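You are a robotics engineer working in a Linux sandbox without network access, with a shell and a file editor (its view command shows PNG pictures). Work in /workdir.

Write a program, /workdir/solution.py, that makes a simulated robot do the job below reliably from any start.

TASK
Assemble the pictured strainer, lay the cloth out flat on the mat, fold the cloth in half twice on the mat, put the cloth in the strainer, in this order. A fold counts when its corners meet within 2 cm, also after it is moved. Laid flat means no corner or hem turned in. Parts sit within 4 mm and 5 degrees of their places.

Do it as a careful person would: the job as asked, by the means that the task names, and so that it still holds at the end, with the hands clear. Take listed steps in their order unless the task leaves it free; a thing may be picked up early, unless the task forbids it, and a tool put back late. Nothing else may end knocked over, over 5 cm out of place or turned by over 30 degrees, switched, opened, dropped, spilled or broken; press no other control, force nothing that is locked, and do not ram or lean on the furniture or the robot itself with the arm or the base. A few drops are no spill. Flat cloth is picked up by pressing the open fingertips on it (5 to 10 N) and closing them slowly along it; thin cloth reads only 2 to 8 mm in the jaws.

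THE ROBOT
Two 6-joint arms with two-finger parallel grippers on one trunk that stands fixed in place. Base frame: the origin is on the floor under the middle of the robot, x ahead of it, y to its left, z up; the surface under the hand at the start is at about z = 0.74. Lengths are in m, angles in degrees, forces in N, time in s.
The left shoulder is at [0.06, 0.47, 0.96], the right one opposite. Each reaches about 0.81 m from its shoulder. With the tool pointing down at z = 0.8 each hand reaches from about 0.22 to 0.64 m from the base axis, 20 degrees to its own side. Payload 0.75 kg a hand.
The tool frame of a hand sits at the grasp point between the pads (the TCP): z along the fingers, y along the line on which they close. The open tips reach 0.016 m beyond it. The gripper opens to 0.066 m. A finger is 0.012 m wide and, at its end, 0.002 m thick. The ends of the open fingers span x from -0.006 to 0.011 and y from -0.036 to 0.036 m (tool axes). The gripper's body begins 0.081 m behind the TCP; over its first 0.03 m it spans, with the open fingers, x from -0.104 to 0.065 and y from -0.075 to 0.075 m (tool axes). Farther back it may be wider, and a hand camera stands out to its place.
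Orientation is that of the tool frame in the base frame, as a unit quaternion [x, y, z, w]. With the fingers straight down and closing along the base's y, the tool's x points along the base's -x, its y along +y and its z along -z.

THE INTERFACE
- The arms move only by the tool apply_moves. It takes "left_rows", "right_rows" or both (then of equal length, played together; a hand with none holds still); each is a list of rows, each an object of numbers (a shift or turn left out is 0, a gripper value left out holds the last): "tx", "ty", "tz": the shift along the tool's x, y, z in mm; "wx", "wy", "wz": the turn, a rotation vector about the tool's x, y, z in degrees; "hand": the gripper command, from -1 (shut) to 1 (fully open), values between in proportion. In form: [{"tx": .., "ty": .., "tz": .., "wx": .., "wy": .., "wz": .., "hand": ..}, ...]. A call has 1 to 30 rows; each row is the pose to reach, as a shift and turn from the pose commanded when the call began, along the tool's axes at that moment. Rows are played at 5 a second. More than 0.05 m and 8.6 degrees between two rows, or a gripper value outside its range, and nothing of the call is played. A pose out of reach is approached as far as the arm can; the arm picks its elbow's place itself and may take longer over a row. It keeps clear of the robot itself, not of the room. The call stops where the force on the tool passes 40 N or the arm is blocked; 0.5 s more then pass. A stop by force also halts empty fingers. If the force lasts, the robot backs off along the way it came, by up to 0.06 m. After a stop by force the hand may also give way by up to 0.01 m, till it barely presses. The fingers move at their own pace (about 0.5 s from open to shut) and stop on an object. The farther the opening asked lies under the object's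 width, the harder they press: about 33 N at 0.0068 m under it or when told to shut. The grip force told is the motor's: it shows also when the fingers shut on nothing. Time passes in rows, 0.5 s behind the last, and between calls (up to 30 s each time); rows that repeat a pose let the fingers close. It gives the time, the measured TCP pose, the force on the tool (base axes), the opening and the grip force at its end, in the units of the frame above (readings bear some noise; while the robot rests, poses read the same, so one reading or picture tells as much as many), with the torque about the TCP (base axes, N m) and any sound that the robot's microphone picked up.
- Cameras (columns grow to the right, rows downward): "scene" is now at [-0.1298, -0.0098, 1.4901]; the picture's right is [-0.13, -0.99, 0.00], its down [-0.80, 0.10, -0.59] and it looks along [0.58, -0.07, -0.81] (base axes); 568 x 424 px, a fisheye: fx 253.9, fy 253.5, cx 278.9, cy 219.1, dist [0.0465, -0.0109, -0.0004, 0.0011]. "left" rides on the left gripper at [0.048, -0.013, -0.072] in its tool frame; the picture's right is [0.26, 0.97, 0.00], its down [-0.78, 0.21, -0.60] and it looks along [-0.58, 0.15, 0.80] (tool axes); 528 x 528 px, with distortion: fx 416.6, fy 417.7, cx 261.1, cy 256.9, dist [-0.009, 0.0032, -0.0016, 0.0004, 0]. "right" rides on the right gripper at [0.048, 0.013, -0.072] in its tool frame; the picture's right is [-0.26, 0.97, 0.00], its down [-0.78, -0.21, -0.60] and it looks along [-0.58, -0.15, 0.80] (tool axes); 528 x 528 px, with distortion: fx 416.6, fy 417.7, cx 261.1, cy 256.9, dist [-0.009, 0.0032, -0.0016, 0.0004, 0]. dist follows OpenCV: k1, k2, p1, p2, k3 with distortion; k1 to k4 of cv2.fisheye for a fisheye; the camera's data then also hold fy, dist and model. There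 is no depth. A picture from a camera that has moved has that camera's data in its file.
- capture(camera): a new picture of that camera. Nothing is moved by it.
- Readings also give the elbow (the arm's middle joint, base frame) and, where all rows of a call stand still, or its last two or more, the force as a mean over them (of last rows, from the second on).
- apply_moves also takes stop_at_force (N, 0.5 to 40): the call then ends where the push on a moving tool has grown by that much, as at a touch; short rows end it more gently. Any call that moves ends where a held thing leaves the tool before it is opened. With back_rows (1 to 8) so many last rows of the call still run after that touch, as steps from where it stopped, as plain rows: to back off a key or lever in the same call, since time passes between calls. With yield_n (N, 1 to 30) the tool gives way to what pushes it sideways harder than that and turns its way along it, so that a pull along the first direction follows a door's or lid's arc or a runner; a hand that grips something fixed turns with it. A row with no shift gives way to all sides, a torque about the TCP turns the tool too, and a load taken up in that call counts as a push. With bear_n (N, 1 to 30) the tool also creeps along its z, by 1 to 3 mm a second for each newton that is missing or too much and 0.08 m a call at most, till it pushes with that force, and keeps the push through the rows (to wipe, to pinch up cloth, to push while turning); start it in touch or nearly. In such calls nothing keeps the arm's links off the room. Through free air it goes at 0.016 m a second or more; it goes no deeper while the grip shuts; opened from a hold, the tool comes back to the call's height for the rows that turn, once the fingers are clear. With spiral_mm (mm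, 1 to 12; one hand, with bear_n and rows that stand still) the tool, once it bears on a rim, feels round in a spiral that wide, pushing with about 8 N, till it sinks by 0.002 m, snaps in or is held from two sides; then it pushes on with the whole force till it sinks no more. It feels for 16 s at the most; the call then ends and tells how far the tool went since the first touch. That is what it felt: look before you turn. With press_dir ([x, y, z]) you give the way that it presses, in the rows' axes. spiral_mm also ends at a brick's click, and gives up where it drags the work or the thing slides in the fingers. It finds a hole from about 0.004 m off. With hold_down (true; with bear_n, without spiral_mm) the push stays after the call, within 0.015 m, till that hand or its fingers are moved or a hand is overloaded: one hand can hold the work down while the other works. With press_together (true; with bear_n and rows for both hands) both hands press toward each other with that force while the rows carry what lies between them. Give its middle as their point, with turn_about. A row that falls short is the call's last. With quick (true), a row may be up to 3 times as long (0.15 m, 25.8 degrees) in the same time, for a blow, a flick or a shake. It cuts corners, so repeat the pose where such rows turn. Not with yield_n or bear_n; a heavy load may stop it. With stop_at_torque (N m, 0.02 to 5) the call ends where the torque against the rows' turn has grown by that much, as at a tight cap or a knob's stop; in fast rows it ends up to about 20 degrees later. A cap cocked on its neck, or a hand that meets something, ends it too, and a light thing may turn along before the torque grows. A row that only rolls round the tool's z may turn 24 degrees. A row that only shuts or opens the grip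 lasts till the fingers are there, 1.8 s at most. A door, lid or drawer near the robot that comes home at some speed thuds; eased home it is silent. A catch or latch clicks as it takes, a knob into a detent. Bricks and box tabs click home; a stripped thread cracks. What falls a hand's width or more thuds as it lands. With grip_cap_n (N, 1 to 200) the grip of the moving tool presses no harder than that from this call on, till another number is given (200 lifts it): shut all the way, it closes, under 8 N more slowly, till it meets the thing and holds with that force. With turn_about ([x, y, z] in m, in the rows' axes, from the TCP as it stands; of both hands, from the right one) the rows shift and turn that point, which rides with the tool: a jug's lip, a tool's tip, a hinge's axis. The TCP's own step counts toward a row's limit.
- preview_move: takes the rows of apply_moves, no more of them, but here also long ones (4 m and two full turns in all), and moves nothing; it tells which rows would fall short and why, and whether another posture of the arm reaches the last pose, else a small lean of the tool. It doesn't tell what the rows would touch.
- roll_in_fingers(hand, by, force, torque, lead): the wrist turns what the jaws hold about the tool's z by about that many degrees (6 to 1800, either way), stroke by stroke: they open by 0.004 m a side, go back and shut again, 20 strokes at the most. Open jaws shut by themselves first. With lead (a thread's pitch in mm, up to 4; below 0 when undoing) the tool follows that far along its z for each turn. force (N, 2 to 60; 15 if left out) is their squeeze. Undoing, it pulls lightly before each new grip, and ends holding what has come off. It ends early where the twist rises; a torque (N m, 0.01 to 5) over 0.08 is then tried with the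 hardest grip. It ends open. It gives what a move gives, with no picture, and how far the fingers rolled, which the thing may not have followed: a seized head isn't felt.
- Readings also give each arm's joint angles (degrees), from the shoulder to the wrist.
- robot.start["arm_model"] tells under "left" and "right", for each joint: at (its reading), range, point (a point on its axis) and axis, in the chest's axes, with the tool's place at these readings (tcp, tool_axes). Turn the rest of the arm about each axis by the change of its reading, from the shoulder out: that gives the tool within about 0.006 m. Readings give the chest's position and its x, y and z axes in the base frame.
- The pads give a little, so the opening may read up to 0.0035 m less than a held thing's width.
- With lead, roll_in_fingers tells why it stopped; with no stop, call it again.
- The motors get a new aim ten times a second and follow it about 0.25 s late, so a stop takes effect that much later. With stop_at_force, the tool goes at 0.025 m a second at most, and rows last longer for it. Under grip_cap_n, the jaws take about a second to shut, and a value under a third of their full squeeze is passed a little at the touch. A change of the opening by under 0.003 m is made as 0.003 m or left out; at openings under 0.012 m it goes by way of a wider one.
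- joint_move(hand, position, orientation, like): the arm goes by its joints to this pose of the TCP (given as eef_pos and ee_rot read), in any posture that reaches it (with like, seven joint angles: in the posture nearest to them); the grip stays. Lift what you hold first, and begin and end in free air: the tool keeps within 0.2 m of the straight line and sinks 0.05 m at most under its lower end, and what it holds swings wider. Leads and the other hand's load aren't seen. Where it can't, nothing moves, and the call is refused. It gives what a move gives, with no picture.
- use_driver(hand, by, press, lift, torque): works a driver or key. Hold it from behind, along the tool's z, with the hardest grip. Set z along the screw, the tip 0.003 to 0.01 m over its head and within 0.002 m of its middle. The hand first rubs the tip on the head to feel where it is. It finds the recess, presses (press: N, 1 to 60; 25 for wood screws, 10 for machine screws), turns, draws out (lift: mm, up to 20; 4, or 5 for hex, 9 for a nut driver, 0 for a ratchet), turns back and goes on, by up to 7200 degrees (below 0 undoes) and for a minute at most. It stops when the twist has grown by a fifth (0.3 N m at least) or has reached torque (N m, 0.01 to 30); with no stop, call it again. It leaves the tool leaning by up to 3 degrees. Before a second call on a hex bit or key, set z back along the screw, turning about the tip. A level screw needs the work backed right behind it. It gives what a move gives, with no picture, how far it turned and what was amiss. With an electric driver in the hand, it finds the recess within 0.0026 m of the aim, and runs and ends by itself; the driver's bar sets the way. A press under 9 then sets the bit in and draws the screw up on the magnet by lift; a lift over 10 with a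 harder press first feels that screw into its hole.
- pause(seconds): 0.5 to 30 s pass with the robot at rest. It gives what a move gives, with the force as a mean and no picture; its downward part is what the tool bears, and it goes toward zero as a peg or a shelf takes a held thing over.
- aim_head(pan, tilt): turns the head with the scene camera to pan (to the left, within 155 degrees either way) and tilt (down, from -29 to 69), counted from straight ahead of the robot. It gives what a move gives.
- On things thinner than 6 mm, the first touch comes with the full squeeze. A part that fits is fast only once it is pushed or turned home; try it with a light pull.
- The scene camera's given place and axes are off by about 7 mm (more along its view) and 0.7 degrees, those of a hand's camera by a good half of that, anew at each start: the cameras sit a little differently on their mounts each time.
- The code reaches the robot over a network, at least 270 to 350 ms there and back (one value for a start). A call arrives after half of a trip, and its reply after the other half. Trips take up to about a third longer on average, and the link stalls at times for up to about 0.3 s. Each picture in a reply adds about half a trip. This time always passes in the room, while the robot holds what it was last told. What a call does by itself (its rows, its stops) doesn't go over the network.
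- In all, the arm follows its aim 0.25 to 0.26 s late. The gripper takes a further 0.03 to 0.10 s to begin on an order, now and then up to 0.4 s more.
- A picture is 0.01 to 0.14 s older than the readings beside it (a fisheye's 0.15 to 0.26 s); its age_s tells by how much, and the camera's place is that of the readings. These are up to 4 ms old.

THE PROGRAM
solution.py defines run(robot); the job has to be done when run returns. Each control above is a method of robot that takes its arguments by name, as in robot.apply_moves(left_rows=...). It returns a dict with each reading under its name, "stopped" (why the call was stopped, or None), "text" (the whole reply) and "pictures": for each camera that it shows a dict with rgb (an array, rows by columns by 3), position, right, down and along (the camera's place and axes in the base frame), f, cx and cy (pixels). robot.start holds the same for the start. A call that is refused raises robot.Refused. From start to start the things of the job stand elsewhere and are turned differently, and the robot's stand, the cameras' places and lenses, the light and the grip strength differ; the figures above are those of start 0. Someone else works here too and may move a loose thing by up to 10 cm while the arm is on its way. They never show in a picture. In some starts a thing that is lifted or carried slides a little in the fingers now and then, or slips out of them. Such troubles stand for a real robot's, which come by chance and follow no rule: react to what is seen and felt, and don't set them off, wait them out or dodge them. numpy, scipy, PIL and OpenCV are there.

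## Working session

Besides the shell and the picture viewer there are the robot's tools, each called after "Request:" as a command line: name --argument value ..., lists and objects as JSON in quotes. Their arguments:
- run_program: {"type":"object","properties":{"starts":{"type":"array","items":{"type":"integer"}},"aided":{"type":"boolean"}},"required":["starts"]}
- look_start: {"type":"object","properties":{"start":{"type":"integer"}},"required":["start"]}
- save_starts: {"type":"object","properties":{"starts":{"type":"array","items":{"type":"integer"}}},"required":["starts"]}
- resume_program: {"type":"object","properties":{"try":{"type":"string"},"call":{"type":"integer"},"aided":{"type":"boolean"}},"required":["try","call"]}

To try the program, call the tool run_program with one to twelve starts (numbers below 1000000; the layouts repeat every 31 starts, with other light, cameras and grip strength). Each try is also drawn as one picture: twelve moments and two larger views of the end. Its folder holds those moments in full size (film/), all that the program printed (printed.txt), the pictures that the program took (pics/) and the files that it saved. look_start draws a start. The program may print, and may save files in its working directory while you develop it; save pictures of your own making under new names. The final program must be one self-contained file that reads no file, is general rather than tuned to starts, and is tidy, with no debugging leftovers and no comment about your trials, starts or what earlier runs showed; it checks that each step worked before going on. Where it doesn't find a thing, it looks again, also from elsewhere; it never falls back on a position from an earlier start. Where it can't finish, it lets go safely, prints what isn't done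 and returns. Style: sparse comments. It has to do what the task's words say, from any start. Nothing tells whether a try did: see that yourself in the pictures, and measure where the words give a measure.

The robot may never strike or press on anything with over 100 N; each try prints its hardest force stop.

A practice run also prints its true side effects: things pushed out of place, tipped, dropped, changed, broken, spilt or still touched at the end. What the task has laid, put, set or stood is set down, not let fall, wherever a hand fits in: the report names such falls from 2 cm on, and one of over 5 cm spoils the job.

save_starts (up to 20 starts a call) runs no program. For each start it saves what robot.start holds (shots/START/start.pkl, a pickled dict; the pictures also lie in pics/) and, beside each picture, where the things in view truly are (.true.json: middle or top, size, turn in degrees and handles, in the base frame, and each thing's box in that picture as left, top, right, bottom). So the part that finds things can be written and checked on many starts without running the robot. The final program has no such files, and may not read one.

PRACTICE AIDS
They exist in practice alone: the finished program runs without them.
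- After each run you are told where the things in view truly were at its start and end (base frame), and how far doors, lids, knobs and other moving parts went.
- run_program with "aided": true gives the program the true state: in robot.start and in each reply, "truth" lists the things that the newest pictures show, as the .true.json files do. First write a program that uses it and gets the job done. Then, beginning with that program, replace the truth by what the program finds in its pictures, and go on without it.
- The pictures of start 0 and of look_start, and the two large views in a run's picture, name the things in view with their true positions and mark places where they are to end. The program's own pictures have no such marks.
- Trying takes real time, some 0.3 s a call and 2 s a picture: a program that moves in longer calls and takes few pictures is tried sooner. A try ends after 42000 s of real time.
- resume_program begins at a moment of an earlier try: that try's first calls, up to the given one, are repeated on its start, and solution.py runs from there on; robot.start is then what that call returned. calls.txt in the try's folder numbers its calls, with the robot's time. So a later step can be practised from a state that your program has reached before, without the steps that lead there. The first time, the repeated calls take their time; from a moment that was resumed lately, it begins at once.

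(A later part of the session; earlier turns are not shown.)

```bash
cd /workdir && cat src/20_arm.py
```

```text
# ---------------------------------------------------------------- arms

JOINTS = [0, 1, 3, 4, 5, 6]
FULL_OPEN = 0.066
TIP = 0.016
# The soft joints: spring rates, sag per N m of gravity torque and half the friction band.
STIFFNESS = np.array([43.0, 265.0, 227.0, 10.4, 37.0, 10.4])
SAG = np.radians([0.0, 0.19, 0.22, 1.6, 0.6, 0.0])
BAND = np.radians([0.22, 0.58, 0.35, 0.08, 0.05, 0.2])
# Spread of the unknown errors: the arm's base pose, the joints' zeros and the camera's mount.
ERROR_SPREAD = np.r_[[0.005] * 3, [0.01] * 3, [0.015] * 3, [0.05] * 3, [0.003] * 3, [0.005] * 3]
SAFE_HEIGHT = 0.87
TRUNK = [(0.171, 0.6, 0.85), (0.15, 0.19, 0.97)]
FOREARM_RADIUS = 0.03
HAND = Shape([[(-8, -22, -30), (8, 22, 0)], [(-18, -46, -81), (18, 46, -30)], [(-35, -76, -102), (35, 76, -76)],
              [(-122, -25, -150), (0, 25, -100)], [(30, -27, -100), (65, 27, -66)], [(-35, -35, -230), (35, 35, -100)]],
             None, spacing=15)
HAND_CORNERS = np.array([corner for box in HAND.boxes for corner in itertools.product(*box.T)])


def tips(T):
    return apply(T, [0, 0, TIP])


def hand_gap(A, B):
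    return min(HAND.distance(A, apply(B, HAND.points)), HAND.distance(B, apply(A, HAND.points)))


def arm_gap(joints):
    """The least distance between the two arms' hands and forearms at these joint angles."""
    hands = [arm.tool(q) for arm, q in joints.items()]
    forearms = [np.linspace(*arm.chain(q)[1][[2, 4]], 20) for arm, q in joints.items()]
    return min(hand_gap(*hands), *(HAND.distance(T, line) - FOREARM_RADIUS for T, line in zip(hands, forearms[::-1])))


class Arm:
    """Kinematics, calibration and command state of one arm. Joint angles are as the motors read them."""

    def __init__(self, name, start):
        model = start['arm_model'][name]
        chest = np.array(start['chest position'])
        self.name = name
        self.side = 1 if name == 'left' else -1
        self.home = np.radians(model['at'])[JOINTS]
        self.limits = np.radians(model['range'])[JOINTS]
        self.points = np.array(model['point'])[JOINTS] + chest
        self.axes = unit(np.array(model['axis'])[JOINTS])
        self.tcp = pose(np.array(model['tcp']) + chest, orthonormal(np.array(model['tool_axes']).T))
        self.shoulder = self.points[1]
        camera = View(start['pictures'][name], 1)
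        self.given_mount, self.lens = inverse(self.tcp) @ camera.given, (camera.f, camera.c)
        self.set_errors(np.zeros(18))
        self.q = self.goal = self.aim = self.home.copy()
        self.lost = True
        self.way = np.zeros(6)
        self.bias = np.zeros(6)
        self.width = start[name + '_width']
        self.balance = np.ones(3)
        self.fingers = None

    def set_errors(self, errors):
        self.base = nudged(pose(self.shoulder), errors[:6]) @ pose(-self.shoulder)
        self.zeros = errors[6:12]
        self.mount = nudged(self.given_mount, errors[12:])

    def chain(self, q):
        R, t = np.eye(3), np.zeros(3)
        points, axes = np.empty((6, 3)), np.empty((6, 3))
        for i in range(6):
            points[i], axes[i] = R @ self.points[i] + t, R @ self.axes[i]
            Q = turn(axes[i] * (q[i] - self.home[i]))
            R, t = Q @ R, Q @ (t - points[i]) + points[i]
        return pose(t, R) @ self.tcp, points, axes

    def jacobian(self, q):
        T, points, axes = self.chain(q)
        return T, np.r_[np.cross(axes, T[:3, 3] - points).T, axes.T]

    def solve(self, target, q):
        """Joint angles that put the nominal chain at the target, or None."""
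        for _ in range(30):
            T, J = self.jacobian(q)
            error = difference(target, T)
            if np.abs(error).max() < 2e-5:
                return q
            step = np.linalg.solve(J.T @ J + 1e-6 * np.eye(6), J.T @ error)
            q = q + step * min(1, 0.6 / np.abs(step).max())
        return None

    def tool(self, q=None):
        """Where the tool truly is."""
        return self.base @ self.chain((self.q if q is None else q) + self.zeros)[0]

    def reach(self, T, near=None, margin=3.0):
        """Joint angles for a true tool pose, elbow up and clear of the trunk, limits and singularities, or None."""
        target = inverse(self.base) @ T
        wrist = apply(target, [0, 0, -norm(self.points[4] - self.tcp[:3, 3])])
        if (np.abs(wrist) < [0.18, 0.25, 1.09]).all():
            return None
        wrist = wrist - self.shoulder
        if norm(wrist) > norm(self.points[2] - self.shoulder) + norm(self.points[4] - self.points[2]):
            return None
        if near is None:
            q = np.radians([heading(wrist) * self.axes[0, 2], 20, 95, 0, 50, 0])
            seed, _, axes = self.chain(q)
            q[5] = difference(target, seed)[3:] @ axes[5]
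        else:
            q = near + self.zeros
        q = self.solve(target, q)
        if q is None:
            return None
        q = wrap(q, 2 * np.pi) - self.zeros
        low = np.maximum(self.limits[:, 0], np.radians([-180, -180, 22, -130, 8, -180]))
        high = np.minimum(self.limits[:, 1], np.radians([180, 180, 165, 130, 180, 180]))
        if not np.all((q > low + np.radians(margin)) & (q < high - np.radians(margin))):
            return None
        hand = np.abs(apply(self.chain(q)[0], HAND_CORNERS))
        return None if any((hand < np.add(box, 0.001 * margin)).all(1).any() for box in TRUNK) else q

    def command(self, q, force):
        """The joint command that brings the arm to q against gravity and friction, and pushes with force."""
        T, points, axes = self.chain(q)
        masses = [((points[1] + points[2]) / 2, 0.8, 1), ((points[2] + points[4]) / 2, 0.7, 2),
                  (points[4] + 0.09 * T[:3, 2], 0.6, 5)]
        gravity = sum((np.cross(p - points, -9.8 * m * UP) * axes).sum(1) * (np.arange(6) <= last)
                      for p, m, last in masses)
        torque = np.cross(axes, T[:3, 3] - points) @ force
        return q - SAG * gravity + BAND * self.way + self.bias + torque / STIFFNESS

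    def read(self, reply):
        q = np.radians(reply[self.name + '_joint angles'])[JOINTS]
        T, J = self.jacobian(q)
        error = np.array(reply[self.name + '_eef_pos']) - T[:3, 3]
        self.q = q + J[:3].T @ np.linalg.solve(J[:3] @ J[:3].T + 0.01 * np.eye(3), error)
        self.width = reply[self.name + '_width']
        self.grip_force = reply[self.name + '_grasp_force']

    def bearing(self, p):
        return heading(np.asarray(p)[:2] - self.shoulder[:2])

    def drawn_in(self, T, distance):
        return shifted(T, -toward(self.bearing(T[:3, 3])) * distance)

    def leaned_out(self, R, p, degrees):
        return turn(np.cross(toward(self.bearing(p)), UP) * np.radians(degrees)) @ R

    def viewpoint(self, target, R, distance, pixel_row=-0.2):
        """The tool pose from which the hand camera sees the target, a little off the fingers' side of the picture."""
        ray = R @ self.mount[:3, :3] @ unit([0, pixel_row, 1])
        return pose(target - ray * distance - R @ self.mount[:3, 3], R)


class Rig:
    """The robot: both arms, in true poses, and the cameras."""

    def __init__(self, robot):
        self.robot = robot
        self.left, self.right = self.arms = Arm('left', robot.start), Arm('right', robot.start)
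        self.scene_error = np.zeros(6)
        self.scene_balance = np.ones(3)
        self.stopped = None
        self.holding = []

    def other(self, arm):
        return self.right if arm is self.left else self.left

    def take(self, reply):
        for arm in self.arms:
            arm.read(reply)
        self.stopped = reply['stopped'] or next((line for line in reply['text'].splitlines() if 'out of reach' in line), None)

    def look(self, arm=None):
        """A picture of the arm's hand camera, or of the scene camera."""
        name = arm.name if arm else 'scene'
        picture = self.robot.capture(camera=name)['pictures'][name]
        if arm is None:
            view = View(picture, self.scene_balance)
            view.T = nudged(view.given, self.scene_error)
        else:
            view = View(picture, arm.balance, arm.fingers)
            q = arm.solve(view.given @ inverse(arm.given_mount), arm.q)
            view.q = arm.q = arm.q if q is None else q
            view.T = arm.tool() @ arm.mount
        view.arm = arm
        dbg_view(view)  # DBG
        return view

    def rise(self, arm, height, width=None):
        """Straight up, drawing in toward the shoulder if the arm would not reach."""
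        T = arm.tool(arm.goal)
        for inward in np.arange(0, 0.2, 0.01):
            goal = arm.drawn_in(shifted(T, UP * height), inward)
            if arm.reach(goal, arm.goal) is not None:
                return self.move(arm, goal, step=0.025, width=width)

    def look_at(self, arm, target, yaw, lean, distance, pixel_row=-0.1):
        """A picture of the target from the reachable pose nearest to the wanted one."""
        for extra in (0, 4, 8, 12, 16, 20, 24, 28, 32, 36, 40, 45, 50, -8, -16, -24):
            R = arm.leaned_out(tool_down(yaw, lean), target, extra)
            T = arm.viewpoint(target, R, distance + 0.002 * max(extra, 0), pixel_row)
            if T[2, 3] > SAFE_HEIGHT and arm.reach(T, margin=4) is not None and self.way({arm: T}):
                self.go({arm: T})
                return [self.look(arm)]
        return []

    def rest(self, seconds):
        self.take(self.robot.pause(seconds=seconds))

    def sync(self, arm, q):
        """Go to q by a joint move, after which the commanded pose is known."""
        arm.way, arm.bias = np.sign(q - arm.q), np.zeros(6)
        aim = arm.command(q, np.zeros(3))
        T = arm.chain(aim)[0]
        with contextlib.suppress(self.robot.Refused):
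            self.take(self.robot.joint_move(hand=arm.name, position=T[:3, 3].tolist(),
                                            orientation=Rotation.from_matrix(T[:3, :3]).as_quat().tolist(),
                                            like=np.insert(np.degrees(aim), 2, 0.0).tolist()))
            arm.goal, arm.aim, arm.lost = q, aim, False

    def play(self, paths, widths=None, forces=None, **options):
        """Follow joint paths of equal length. Widths and forces may be given per arm, as one value or one per row."""
        count = len(next(iter(paths.values())))
        aims, grips = {}, {}
        for arm, path in paths.items():
            push = np.broadcast_to((forces or {}).get(arm, np.zeros(3)), (count, 3))
            aims[arm] = [arm.aim]
            for before, q, force in zip([arm.goal] + list(path), path, push):
                arm.way = np.where(np.abs(q - before) > np.radians(0.03), np.sign(q - before), arm.way)
                aims[arm].append(arm.command(q, force))
            if (widths or {}).get(arm) is not None:
                grips[arm] = np.broadcast_to(widths[arm], count)
            arm.goal = path[-1]
        rows = []
        for i in range(count):
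            steps = [difference(arm.chain(a[i + 1])[0], arm.chain(a[i])[0]) for arm, a in aims.items()]
            parts = int(max(max(norm(s[:3]) / 0.048, np.degrees(norm(s[3:])) / 8.3) for s in steps)) + 1
            rows += [(i, {arm: a[i] + (a[i + 1] - a[i]) * k / parts for arm, a in aims.items()})
                     for k in range(1, parts + 1)]
        for first in range(0, len(rows), 30):
            batch = rows[first:first + 30]
            call = {arm.name + '_rows': [self.row(arm, row[arm], grips[arm][i] if arm in grips else None)
                                         for i, row in batch] for arm in paths}
            self.take(self.robot.apply_moves(**call, **options))
            for arm in paths:
                arm.aim = batch[-1][1][arm]
            dbg_play(self, paths, forces, first + 30 >= len(rows))  # DBG
            if self.stopped:
                for arm in paths:
                    arm.goal, arm.lost, arm.bias = arm.q, True, np.zeros(6)
                    arm.aim = arm.command(arm.q, np.zeros(3))
                return False
        return True

    @staticmethod
    def row(arm, aim, width):
        step = inverse(arm.chain(arm.aim)[0]) @ arm.chain(aim)[0]
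        values = np.r_[step[:3, 3] * 1000, np.degrees(rotvec(step[:3, :3]))]
        row = dict(zip(('tx', 'ty', 'tz', 'wx', 'wy', 'wz'), values.tolist()))
        if width is not None:
            row['hand'] = float(np.clip(2 * width / FULL_OPEN - 1, -1, 1))
        return row

    @staticmethod
    def lines(routes, step, begin=None):
        """Joint paths along straight lines through each arm's poses, all arms passing them together."""
        paths = {arm: [begin[arm] if begin else arm.goal] for arm in routes}
        for leg in zip(*routes.values()):
            starts = [arm.tool(paths[arm][-1]) for arm in routes]
            moves = [difference(T, S) for T, S in zip(leg, starts)]
            count = int(max(max(norm(m[:3]) / step, np.degrees(norm(m[3:])) / 7) for m in moves)) + 1
            for arm, S, m in zip(routes, starts, moves):
                for k in range(1, count + 1):
                    T = nudged(S, m * k / count)
                    detours = (D for d in np.arange(0, 0.08, 0.003) for D in (arm.drawn_in(T, d), shifted(T, [d / 2, 0, 0])))
                    q = next((q for q in (arm.reach(D, paths[arm][-1], margin=0) for D in detours) if q is not None), None)
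                    if q is None or np.abs(q - paths[arm][-1]).max() > 1:
                        raise Failed(f'the {arm.name} arm does not reach its way')
                    paths[arm].append(q)
        return {arm: path[1:] for arm, path in paths.items()}

    def follow(self, routes, step=0.035, **options):
        for arm, route in routes.items():
            arm.bias = arm.bias * np.exp(-norm(route[-1][:3, 3] - arm.tool(arm.goal)[:3, 3]) / 0.1)
        return self.play(self.lines(routes, step), **options)

    def move(self, arm, *poses, step=0.035, width=None, force=np.zeros(3), **options):
        return self.follow({arm: poses}, step, widths={arm: width}, forces={arm: force}, **options)

    def travel(self, goals, widths=None):
        """Free moves by the joints, for hands that are above the things on the table."""
        paths = {}
        for arm, T in goals.items():
            q = arm.reach(T, margin=0)
            if q is None:
                raise Failed(f'the {arm.name} arm does not reach its goal')
            if arm.lost:
                self.sync(arm, arm.q)
            paths[arm], arm.bias = q, np.zeros(6)
        count = 1
        for arm, q in paths.items():
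            marks = [arm.tool(arm.goal + (q - arm.goal) * t) for t in np.linspace(0, 1, 9)]
            moves = np.array([difference(b, a) for a, b in zip(marks, marks[1:])])
            count = max(count, int(8 * max(norm(moves[:, :3]).max() / 0.044, np.degrees(norm(moves[:, 3:]).max()) / 7.8)) + 1)
        return self.play({arm: np.linspace(arm.goal, q, count + 1)[1:] for arm, q in paths.items()},
                         widths if isinstance(widths, dict) else dict.fromkeys(paths, widths))

    def way(self, goals):
        """Stages of free moves to the goals in which the arms keep apart, or None."""
        def apart(stages):
            joints = [{arm: arm.goal for arm in self.arms}]
            for stage in stages:
                joints.append(joints[-1] | {arm: arm.reach(T, margin=0) for arm, T in stage.items()})
            return all(q is not None for qs in joints for q in qs.values()) and all(
                arm_gap({arm: a[arm] + (b[arm] - a[arm]) * t for arm in a}) > least
                for a, b in zip(joints, joints[1:]) for t in np.linspace(0.1, 1, 12))

        least = min(0.008, arm_gap({arm: arm.goal for arm in self.arms}))
        free = [arm for arm in self.arms if arm not in self.holding]
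        back = {arm: shifted(arm.tool(arm.goal), [0, 0.09 * arm.side, 0.01]) for arm in free}
        short = {arm: shifted(T, [0, 0.09 * arm.side, 0.01]) for arm, T in goals.items()}
        parked = {arm: self.parked(arm) for arm in free}
        ways = [[goals], [short, goals], [back, goals], [back, short, goals], [parked, goals], [back, parked, goals],
                [parked, short, goals]]
        return next(filter(apart, ways), None)

    def go(self, goals, widths=FULL_OPEN):
        """Free moves at a safe height; a free arm makes room."""
        for _ in range(3):
            for arm in self.arms:
                if arm not in self.holding and tips(arm.tool())[2] < SAFE_HEIGHT - 0.025:
                    self.rise(arm, SAFE_HEIGHT - tips(arm.tool(arm.goal))[2])
            way = self.way(goals)
            dbg('NO WAY') if not way else None  # DBG
            if way and all(self.travel(stage, widths) for stage in way):
                return
            for arm in set(self.arms) - set(self.holding):
                with contextlib.suppress(Failed):
                    self.move(arm, shifted(arm.tool(arm.goal), [0, 0.05 * arm.side, 0]))
        raise Failed('the hands are in each other\'s way')

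    def settle(self, arms, tolerance=0.001, turn_tolerance=0.5, tries=4):
        """Correct what sag and friction have left between the arms and their goals."""
        for _ in range(tries):
            off = [arm for arm in arms if not self.arrived(arm, tolerance, turn_tolerance)]
            if not off:
                return True
            for arm in off:
                error = arm.goal - arm.q
                error[np.abs(error) < np.radians([0.05, 0.05, 0.05, 0.12, 0.08, 0.25])] = 0
                arm.way = np.where(error * arm.way > 0, arm.way, np.where(error == 0, arm.way, np.sign(error) * 0.9))
                arm.bias = arm.bias + 0.7 * np.clip(error, -0.04, 0.04)
            self.play({arm: [arm.goal] for arm in off})
        return all(self.arrived(arm, tolerance, turn_tolerance) for arm in arms)

    @staticmethod
    def arrived(arm, tolerance, turn_tolerance):
        error = difference(arm.tool(arm.goal), arm.tool())
        return norm(error[:3]) < tolerance and np.degrees(norm(error[3:])) < turn_tolerance

    def grip(self, arms, width, force=np.zeros(3), **options):
        return self.play({arm: [arm.goal] for arm in arms}, {arm: width for arm in arms},
                         {arm: force for arm in arms}, **options)

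    @staticmethod
    def parked(arm):
        return pose([0.34, 0.56 * arm.side, 0.98], tool_down(0))

    def park(self, *arms):
        away = [arm for arm in arms or self.arms if norm(difference(arm.tool(), self.parked(arm))) > 0.05 or arm.width < 0.06]
        if away:
            self.go({arm: self.parked(arm) for arm in away})
```

```bash
cd /workdir && cat src/60_cloth_vision.py src/10_core.py
```

```text
# ---------------------------------------------------------------- seeing the cloth

SIDE = 0.27
TABLE_EDGE = 0.236
STRIPE = 0.035
Corner = collections.namedtuple('Corner', 'place inward angle doubt index')


def stripes(view):
    return ramp(view.red, 0.2, 0.5) * ramp(view.blue, -0.36, -0.26) * ~view.dark


def linen(view):
    """How much each pixel looks like the cloth. Paper is told from it by being a little bluer."""
    pale = ramp(view.blue, -0.34, -0.25) * ramp(view.red, -0.07, -0.01) * ramp(view.blue, 0.03, -0.02) * ~view.dark
    plain = (pale > 0.9) & (view.red < 0.1)
    striped = plain & (blur(stripes(view), 3) > 0.02)
    if striped.sum() < 30:
        return pale
    paper = plain & (blur((view.blue - np.median(view.blue[striped]) - 0.036) * plain, 2.5) > 0)
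    paper = cv2.morphologyEx(np.uint8(paper), cv2.MORPH_OPEN, disc(2))
    count, labels, stats, _ = cv2.connectedComponentsWithStats(paper)
    sheets = np.isin(labels, np.flatnonzero(stats[:, cv2.CC_STAT_AREA] > 500)) & (paper > 0)
    return pale * (1 - cv2.dilate(np.uint8(sheets), disc(3)))


def bright(view):
    """Which pixels are about as bright as the cloth: that tells it from the grey floor."""
    light, near = view.light + view.red, blur(stripes(view) * linen(view), 3) > 0.1
    return light > np.percentile(light[near], 60) - 0.5 if near.any() else ~view.dark


def cloth_places(view):
    """Where the scene camera shows bright, faintly striped patches on the table, the likeliest first."""
    plan = Plan([0.51, 0, TABLE + 0.015], 0.28, 0.67, 0.003)
    pale, red, light, seen = plan.map(view, linen(view), view.red, view.light)
    patch = cv2.morphologyEx(np.uint8((pale > 0.5) & (light > np.median(light[seen]) + 0.1)), cv2.MORPH_OPEN, disc(3))
    count, labels, _, middles = cv2.connectedComponentsWithStats(patch)
    lines = ramp(red - cv2.morphologyEx(red, cv2.MORPH_OPEN, disc(3)), 0.03, 0.1) * cv2.erode(patch, disc(2))
    weights = np.bincount(labels.ravel(), lines.ravel(), count)
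    return [plan.place(middles[i, ::-1]) for i in np.argsort(-weights)[:2] if weights[i] > 3]


def line_through(points):
    """A point on the line that fits the points, and its direction."""
    line = cv2.fitLine(np.float32(points[:, :2] * 1000), cv2.DIST_HUBER, 2, 0.01, 0.001).ravel().astype(float)
    return at(line[2:] / 1000, points[0, 2]), at(line[:2], 0)


def crossing(a, b):
    return a[0] + a[1] * np.linalg.lstsq(np.c_[a[1], -b[1]], b[0] - a[0], rcond=None)[0][0]


class Sight:
    """The cloth's footprint as the views show it."""

    def __init__(self, views, centre, half=0.3, step=0.001):
        self.views = views
        for view in views:
            hands = cv2.morphologyEx(np.uint8(view.dark), cv2.MORPH_OPEN, disc(6))
            view.hidden = view.hidden | (cv2.dilate(hands, disc(8)) > 0)
        self.plan = plan = Plan(centre + UP * 0.001, half, half, step)
        likeness = hull(plan, views, linen) * np.maximum(hull(plan, views, bright), plan.points[..., 0] > TABLE_EDGE + 0.008)
        mask = (blur(likeness, 1) > 0.5).astype(np.uint8)
        mask = cv2.morphologyEx(cv2.morphologyEx(mask, cv2.MORPH_OPEN, disc(0.002 / step)), cv2.MORPH_CLOSE, disc(0.003 / step))
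        self.maps = [plan.map(view, stripes(view), view.light) for view in views]
        self.red, seen = np.max([(red * seen, seen) for red, _, seen in self.maps], 0)
        count, labels = cv2.connectedComponents(mask)
        weights = np.bincount(labels.ravel(), self.red.ravel() * mask.ravel(), count)
        mask = np.uint8((labels == np.argmax(weights)) & (mask > 0))
        contours = cv2.findContours(mask, cv2.RETR_EXTERNAL, cv2.CHAIN_APPROX_NONE)[0]
        self.mask = cv2.drawContours(mask, contours, -1, 1, -1) > 0
        self.outline = plan.place(contours[0][:, 0, ::-1]) if contours else np.zeros((0, 3))
        self.points = plan.points[self.mask]
        self.area = self.mask.sum() * (step / SIDE) ** 2
        self.found = self.area > 0.06 and weights.max() * step ** 2 > 5e-5
        self.middle = (self.points.min(0) + self.points.max(0)) / 2 if self.found else centre
        self.seen = cv2.erode(np.uint8(seen), disc(3), borderValue=0)
        self.whole = self.found and plan.read(self.seen, self.outline).mean() > 0.995
        dbg_sight(self)  # DBG

    def inward(self, p, radius=0.03):
        near = self.points[norm(self.points[:, :2] - p[:2]) < radius]
        return unit(at(near.mean(0) - p, 0))

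    def gap(self, p):
        return norm(self.outline[:, :2] - p[:2]).min()

    def walk(self, start, steps):
        return self.outline[(start + np.asarray(steps)) % len(self.outline)]

    def shading(self, p):
        """How unevenly the cloth round p is lit: little where it lies flat."""
        near = (norm(self.plan.points[..., :2] - p[:2]) < 0.022) & (cv2.erode(np.uint8(self.mask), disc(1)) > 0)
        samples = [light[near & seen & (red < 0.05)] for red, light, seen in self.maps]
        return np.mean([sample.std() for sample in samples if len(sample) > 40] or [0.1])

    def unlike_corner(self, place, inward):
        """How poorly the stripes near place match those of the cloth's corners, which have one beside either hem."""
        along = np.arange(0.006, 0.034, 0.002)[:, None]
        misfits = []
        for u, v in itertools.permutations([spin(45) @ inward, spin(-45) @ inward]):
            stripe = max(self.plan.read(self.red, place + u * along + v * (gap + slope * (along - 0.006))).mean()
                         - abs(gap - STRIPE) / 0.04 - 0.7 * abs(slope)
                         for gap in STRIPE + np.linspace(-0.01, 0.01, 11) for slope in np.linspace(-0.3, 0.3, 7))
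            margin = self.plan.read(self.red, place + u * along + v * np.arange(0.003, 0.022, 0.002)[:, None, None]).mean()
            misfits.append(1.8 * (1 - max(stripe, 0)) + 15 * min(margin, 0.1))
        return min(misfits)

    def corners(self):
        """The convex corners of the outline, those most like a corner of flat cloth first."""
        out, reach = self.outline, 22
        back, ahead = unit(np.roll(out, reach, 0) - out), unit(np.roll(out, -reach, 0) - out)
        sharpness = np.where(self.plan.read(self.mask, out + unit(back + ahead) * 0.006) > 0.5, (back * ahead).sum(1), -1)
        found = []
        for i in np.flatnonzero((sharpness >= maximum_filter1d(sharpness, 2 * reach, mode='wrap')) & (sharpness > -0.7)):
            legs = [self.walk(i, way * np.arange(6, 34)) for way in (1, -1)]
            lines = [line_through(leg) for leg in legs]
            ways = [way * np.sign(way @ (leg[-1] - leg[0])) for (_, way), leg in zip(lines, legs)]
            angle, place = np.degrees(np.arccos(np.clip(ways[0] @ ways[1], -1, 1))), crossing(*lines)
            blunt, inward = min(self.gap(place), 0.015), unit(ways[0] + ways[1])
            place = place if blunt < 0.005 else out[i]
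            doubt = (max(angle - 90, 0) / 29 + blunt / 0.03 + min(self.shading(out[i]), 0.1) / 0.042 + self.unlike_corner(place, inward)
                     + 3 * (self.plan.read(self.seen, place[None])[0] < 0.5))
            found.append(Corner(place, inward, angle, doubt, i))
        return sorted(found, key=lambda corner: corner.doubt)

    def legs(self, corner):
        """The points up to which the outline runs straight from the corner, both ways."""
        for way in (1, -1):
            walk = self.walk(corner.index, way * np.arange(130))
            bows = [np.abs(np.cross(walk[:n] - corner.place, unit(walk[n] - corner.place))[:, 2]).max() for n in range(20, 130)]
            yield walk[19 + np.argmax(np.r_[bows, 1] > 0.005)]

    def off_hem(self, a, b):
        """How far the outline between two corners is from being a straight edge as long as the cloth's side."""
        count = wrap(b.index - a.index, len(self.outline))
        edge = self.walk(a.index, np.arange(abs(count) + 1, dtype=int) * int(np.sign(count)))
        bow = np.abs(np.cross(edge - a.place, unit(b.place - a.place))[:, 2]).max()
        return abs(norm(b.place - a.place) - SIDE) + bow

    def pairs(self):
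        """Pairs of corners that may be neighbouring corners of the cloth, with their doubts, the likeliest first."""
        found = [(a.doubt + b.doubt + min(self.off_hem(a, b) / 0.02, 2), a, b) for a, b in itertools.combinations(self.corners, 2)
                 if 0.14 < norm(a.place - b.place) < SIDE + 0.025]
        return sorted(found, key=lambda pair: pair[0])

    def quad(self):
        """The crossings of four straight lines along the outline: near left, near right, far right and far left."""
        box = np.array([at(p, self.plan.z) for p in cv2.boxPoints(cv2.minAreaRect(np.float32(self.outline[:, :2])))])
        for band in (0.03, 0.012, 0.008):
            lines = []
            for a, b in zip(box, np.roll(box, -1, 0)):
                along, across = ((self.outline - a) @ np.c_[unit(b - a), np.cross(unit(b - a), UP)]).T
                near = self.outline[(np.abs(across) < band) & (np.abs(along - norm(b - a) / 2) < 0.42 * norm(b - a))]
                lines.append(line_through(np.r_[near, [a, b]]))
            box = np.array([crossing(lines[i - 1], lines[i]) for i in range(4)])
        slant = wrap(heading(box[0] + box[1] - box[2] - box[3]), 90)
        return np.array(sorted(box, key=lambda p: (heading(p - box.mean(0)) - slant - 90) % 360))

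    def rectangle(self):
        """The quad's corners as the outline has them, its side lengths, and how far the outline strays from it."""
        quad = self.quad()
        ends = list(zip(quad, np.roll(quad, -1, 0)))
        marks = np.concatenate([np.linspace(a, b, 60) for a, b in ends])
        distances = norm(marks[:, None, :2] - self.outline[None, :, :2])
        stray = max(distances.min(0).max(), distances.min(1).max())
        places = [corner.place for corner in self.corners]
        corners = np.array([min(places + [p], key=lambda q: norm(q - p) or 0.012) for p in quad])
        return corners, np.array([norm(b - a) for a, b in ends]), stray
"""Assemble the strainer, lay the cloth flat, fold it twice and put it in the strainer."""
import collections
import contextlib
import functools
import itertools

import cv2
import numpy as np
from scipy.ndimage import map_coordinates, maximum_filter1d
from scipy.spatial.transform import Rotation

TABLE = 0.74
MAT_TOP = TABLE + 0.004
UP = np.array([0.0, 0.0, 1.0])


class Failed(Exception):
    """A step that could not be completed."""


# ---------------------------------------------------------------- geometry

def unit(v):
    v = np.asarray(v, float)
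    return v / np.maximum(np.linalg.norm(v, axis=-1, keepdims=True), 1e-12)


def norm(v):
    return np.linalg.norm(v, axis=-1)


def turn(rotvec):
    return cv2.Rodrigues(np.asarray(rotvec, float))[0]


def rotvec(R):
    return Rotation.from_matrix(R).as_rotvec()


def spin(degrees):
    return turn(UP * np.radians(degrees))


def heading(v):
    return np.degrees(np.arctan2(v[1], v[0]))


def toward(degrees):
    return spin(degrees)[:, 0]


def wrap(degrees, period=360):
    return (degrees + period / 2) % period - period / 2


def at(p, z):
    return np.array([p[0], p[1], z], float)


def pose(p, R=np.eye(3)):
    T = np.eye(4)
    T[:3, :3], T[:3, 3] = R, p
    return T


def apply(T, points):
    return np.asarray(points, float) @ T[:3, :3].T + T[:3, 3]


def inverse(T):
    return pose(-T[:3, :3].T @ T[:3, 3], T[:3, :3].T)


def shifted(T, v):
    return pose(T[:3, 3] + v, T[:3, :3])


def backed(T, distance):
    return shifted(T, -T[:3, 2] * distance)


def nudged(T, x):
    """T shifted by x[:3] and turned about its own origin by x[3:], in base axes."""
    return pose(T[:3, 3] + x[:3], turn(x[3:]) @ T[:3, :3])


def difference(A, B):
    """The nudge that takes B to A."""
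    return np.r_[A[:3, 3] - B[:3, 3], rotvec(A[:3, :3] @ B[:3, :3].T)]


def orthonormal(M):
    U, _, V = np.linalg.svd(np.asarray(M, float))
    return U @ V


def tool_down(yaw, lean=0.0, lean_heading=None):
    """Fingers down, the hand camera looking along yaw; the tips then swung by lean toward lean_heading."""
    axis = np.cross(toward(yaw if lean_heading is None else lean_heading), UP)
    return turn(axis * np.radians(lean)) @ spin(yaw) @ np.diag([-1.0, 1.0, -1.0])


def least_squares(residuals, x, scale=1.0, steps=5):
    """Gauss-Newton with Cauchy weights; x is in units of its prior spread about zero."""
    x = np.array(x, float)
    for _ in range(steps):
        r = residuals(x)
        J = np.stack([(residuals(x + 1e-3 * e) - r) / 1e-3 for e in np.eye(len(x))], 1)
        w = 1 / (1 + (r / scale) ** 2)
        x -= np.linalg.solve(J.T @ (J * w[:, None]) + np.eye(len(x)), J.T @ (w * r) + x)
    return x


def disc(radius):
    size = 2 * int(round(radius)) + 1
    return cv2.getStructuringElement(cv2.MORPH_ELLIPSE, (size, size))


def blur(image, sigma):
    return cv2.GaussianBlur(np.asarray(image, np.float32), (0, 0), sigma)


def largest(mask):
    count, labels, stats, _ = cv2.connectedComponentsWithStats(mask.astype(np.uint8))
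    if count < 2:
        return np.zeros(mask.shape, bool)
    return labels == 1 + np.argmax(stats[1:, cv2.CC_STAT_AREA])


# ---------------------------------------------------------------- pictures

class View:
    """One picture with its lens, its pose T and colour features."""

    def __init__(self, picture, balance, hidden=None):
        self.raw = np.asarray(picture['rgb'])[..., :3]
        axes = np.array([picture['right'], picture['down'], picture['along']]).T
        self.given = self.T = pose(picture['position'], orthonormal(axes))
        self.f = np.array([picture['f'], picture.get('fy', picture['f'])])
        self.c = np.array([picture['cx'], picture['cy']])
        self.dist = np.array(picture['dist'], float)
        self.fisheye = picture['model'] == 'fisheye'
        self.hidden = np.zeros(self.raw.shape[:2], bool) if hidden is None else hidden
        self.develop(balance)

    def develop(self, balance):
        self.rgb = self.raw.astype(np.float32) * np.float32(balance)
        logs = np.log(blur(self.rgb, 0.5 if self.fisheye else 0.8) + 4)
        self.red = logs[..., 0] - logs[..., 1]
        self.blue = logs[..., 2] - logs[..., 1]
        self.light = logs[..., 1]
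        self.dark = self.raw.max(2) < 55

    @property
    def eye(self):
        return self.T[:3, 3]

    def project(self, points):
        X = (np.asarray(points, float) - self.eye) @ self.T[:3, :3]
        d = self.dist
        if self.fisheye:
            r = np.hypot(X[..., 0], X[..., 1]) + 1e-12
            t = np.arctan2(r, X[..., 2])
            gain = t * np.polyval([d[3], d[2], d[1], d[0], 1], t * t) / r
            return X[..., :2] * gain[..., None] * self.f + self.c
        z = np.maximum(X[..., 2], 1e-3)
        x, y = X[..., 0] / z, X[..., 1] / z
        r2 = np.minimum(x * x + y * y, 2)
        k = np.polyval([d[4], d[1], d[0], 1], r2)
        u = x * k + 2 * d[2] * x * y + d[3] * (r2 + 2 * x * x)
        v = y * k + 2 * d[3] * x * y + d[2] * (r2 + 2 * y * y)
        return np.stack([u, v], -1) * self.f + self.c

    def own_rays(self, pixels):
        K = np.array([[self.f[0], 0, self.c[0]], [0, self.f[1], self.c[1]], [0, 0, 1]])
        undistort = cv2.fisheye.undistortPoints if self.fisheye else cv2.undistortPoints
        flat = undistort(np.asarray(pixels, float).reshape(-1, 1, 2), K, self.dist).reshape(-1, 2)
        return np.c_[flat, np.ones(len(flat))]

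    def land(self, own_rays, z):
        rays = own_rays @ self.T[:3, :3].T
        return self.eye + rays * ((z - self.eye[2]) / rays[:, 2])[:, None]

    @staticmethod
    def sample(image, pixels, outside=0.0):
        return map_coordinates(np.asarray(image, np.float32), [pixels[..., 1], pixels[..., 0]], order=1, cval=outside)


class Plan:
    """A level grid onto which pictures are mapped; rows run along x, columns along y."""

    def __init__(self, centre, half_x, half_y, step):
        self.step = step
        self.origin = np.array([centre[0] - half_x, centre[1] - half_y])
        self.z = centre[2]
        self.shape = (int(round(2 * half_x / step)) + 1, int(round(2 * half_y / step)) + 1)
        self.points = self.place(np.stack(np.indices(self.shape), -1))

    def place(self, cells):
        xy = self.origin + np.asarray(cells) * self.step
        return np.concatenate([xy, np.full(xy.shape[:-1] + (1,), self.z)], -1)

    def cell(self, points):
        return (np.asarray(points)[..., :2] - self.origin) / self.step

    def map(self, view, *images):
        """The images on the grid, and last where the view sees it."""
        uv = view.project(self.points).astype(np.float32)
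        maps = [cv2.remap(np.asarray(i, np.float32), uv, None, cv2.INTER_LINEAR) for i in images + (~view.hidden,)]
        return maps[:-1] + [maps[-1] > 0.99]

    def read(self, image, points):
        return View.sample(image, self.cell(points)[..., ::-1])

    def box(self, mask):
        """Middle, side lengths and heading of the smallest rectangle round the mask."""
        centre, size, angle = cv2.minAreaRect(np.argwhere(mask).astype(np.float32))
        return self.place(centre), np.array(size) * self.step, angle
```

```bash
cd /workdir && for r in 032 033; do for d in runs/${r}_start*; do echo "== $d"; grep -E " (gathered|lifted|laid|FOLD1) open" $d/dbg.txt | awk '/gathered/{f=1} f' | sed -E 's/^\[[0-9]+ ([0-9]+s) (p[0-9]+)\]/\1 \2/; s/ most.*//; s/open [0-9.]+ gaps//' | head -4 | tr '\n' '|' | sed 's/[][()]//g; s/, /,/g'; echo; done; done
```

```text
== runs/032_start10
294s p17 gathered  244,-12,1,2,238,-11,4,13|303s p17 lifted  3,1,0,32,18,4,5,36|314s p18 laid  2,0,-1,-3,6,-4,-7,4|323s p20 FOLD1  2,-1,-2,-3,6,-4,-7,4|
== runs/032_start11

== runs/032_start2
288s p13 gathered  246,2,0,1,242,2,11,12|295s p13 lifted  7,1,0,33,18,1,5,38|306s p14 laid  1,-3,-1,1,6,-11,0,1|315s p16 FOLD1  1,-3,-2,1,6,-8,0,1|
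== runs/032_start3
391s p18 gathered  244,6,0,1,233,4,-4,11|400s p18 lifted  16,-2,-1,33,31,-1,0,39|411s p19 laid  -1,0,-2,-3,2,-2,-15,2|421s p21 FOLD1  -1,0,-2,-3,1,-1,-15,2|
== runs/032_start4
299s p15 gathered  243,-12,-5,1,236,-14,-3,8|307s p15 lifted  8,-2,3,33,29,-17,-3,37|318s p16 laid  -3,1,-7,3,-10,2,-17,-3|327s p18 FOLD1  -4,1,-7,3,-11,1,-17,-3|
== runs/032_start5
261s p12 gathered  237,4,0,1,240,6,-10,1|270s p12 lifted  7,-2,5,39,13,-1,0,33|281s p13 laid  -3,-2,-1,4,3,-6,-8,6|291s p15 FOLD1  -3,-1,-1,4,3,-6,-8,6|
== runs/032_start6
399s p18 gathered  221,9,-5,1,244,6,7,8|407s p18 lifted  17,13,-19,40,11,5,1,32|419s p19 laid  11,13,-2,6,12,-14,0,3|428s p21 FOLD1  14,14,-1,6,10,-10,-4,4|
== runs/032_start7
311s p17 gathered  237,-6,-5,4,236,4,9,15|327s p19 FOLD1  246,-10,-5,4,208,1,10,15|365s p19 laid open 0.89 top 0.767 299,-148,5,287,129,1,530,138,11,520,-116,14 sides 277 243 254 223|416s p21 laid open 0.9 top 0.766 531,-121,8,531,143,11,304,166,5,288,-102,10 sides 264 228 269 244|
== runs/032_start8
182s p9 gathered  236,-18,-5,4,241,-15,-12,1|190s p9 lifted  21,6,-2,35,34,8,-6,32|201s p10 laid  3,3,-10,-3,9,-3,-14,1|210s p12 FOLD1  4,2,-10,-3,9,-4,-14,1|
== runs/032_start9

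== runs/033_start0
260s p21 gathered  239,-8,5,6,238,-2,0,1|269s p21 lifted  12,-12,-1,33,0,-5,4,38|279s p22 laid  -11,0,-1,2,-9,-7,-1,-2|288s p24 FOLD1  -11,0,-2,3,-8,-6,-1,-2|
== runs/033_start10
267s p19 gathered  243,-15,-10,1,238,-15,-11,3|276s p19 lifted  11,-8,0,32,25,-13,-5,34|287s p20 laid  -4,2,-13,3,-9,5,-19,-3|296s p22 FOLD1  -4,2,-14,2,-10,5,-15,1|
== runs/033_start2
232s p11 gathered  242,1,-1,1,234,6,8,9|240s p11 lifted  3,-5,3,33,13,-3,2,37|250s p12 laid  -4,-1,-2,5,-3,-1,-2,-3|260s p14 FOLD1  -4,-1,-2,5,-4,-1,-2,-3|
== runs/033_start3
332s p16 gathered  234,-40,1,1,235,-33,10,11|341s p16 lifted  7,-17,-28,22,9,-13,-1,34|352s p17 laid  -16,25,3,4,-16,-3,-5,-3|361s p19 FOLD1  -16,24,3,4,-16,-3,-5,-3|
== runs/033_start4
253s p13 gathered  243,-2,-6,1,235,-4,-13,1|261s p13 lifted  10,-1,3,35,15,-9,3,43|271s p14 laid  -3,-2,-7,2,-4,-4,-6,8|280s p16 FOLD1  -3,-2,-6,3,-4,-3,-6,8|
== runs/033_start5

== runs/033_start6

== runs/033_start7
353s p21 gathered  241,24,9,11,243,19,-5,2|362s p21 lifted  11,4,1,31,19,5,-5,30|373s p22 laid  3,-1,-5,-1,6,-4,-7,2|382s p24 FOLD1  3,0,-6,-2,6,-4,-7,2|
== runs/033_start8
349s p19 gathered  241,-5,1,6,233,-12,2,3|357s p19 lifted  12,0,-1,33,10,-7,6,38|368s p20 laid  -3,-4,-8,-3,-3,-8,-5,8|377s p22 FOLD1  -4,-4,-8,-3,-3,-8,-7,7|
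== runs/033_start9
425s p27 gathered  244,-2,9,10,233,-8,0,11|433s p27 lifted  11,-2,2,31,23,-12,32,55|444s p28 laid  -8,-8,0,1,-14,-28,-10,-3|455s p30 FOLD1  -7,-7,0,1,-12,-27,-11,-3|
```

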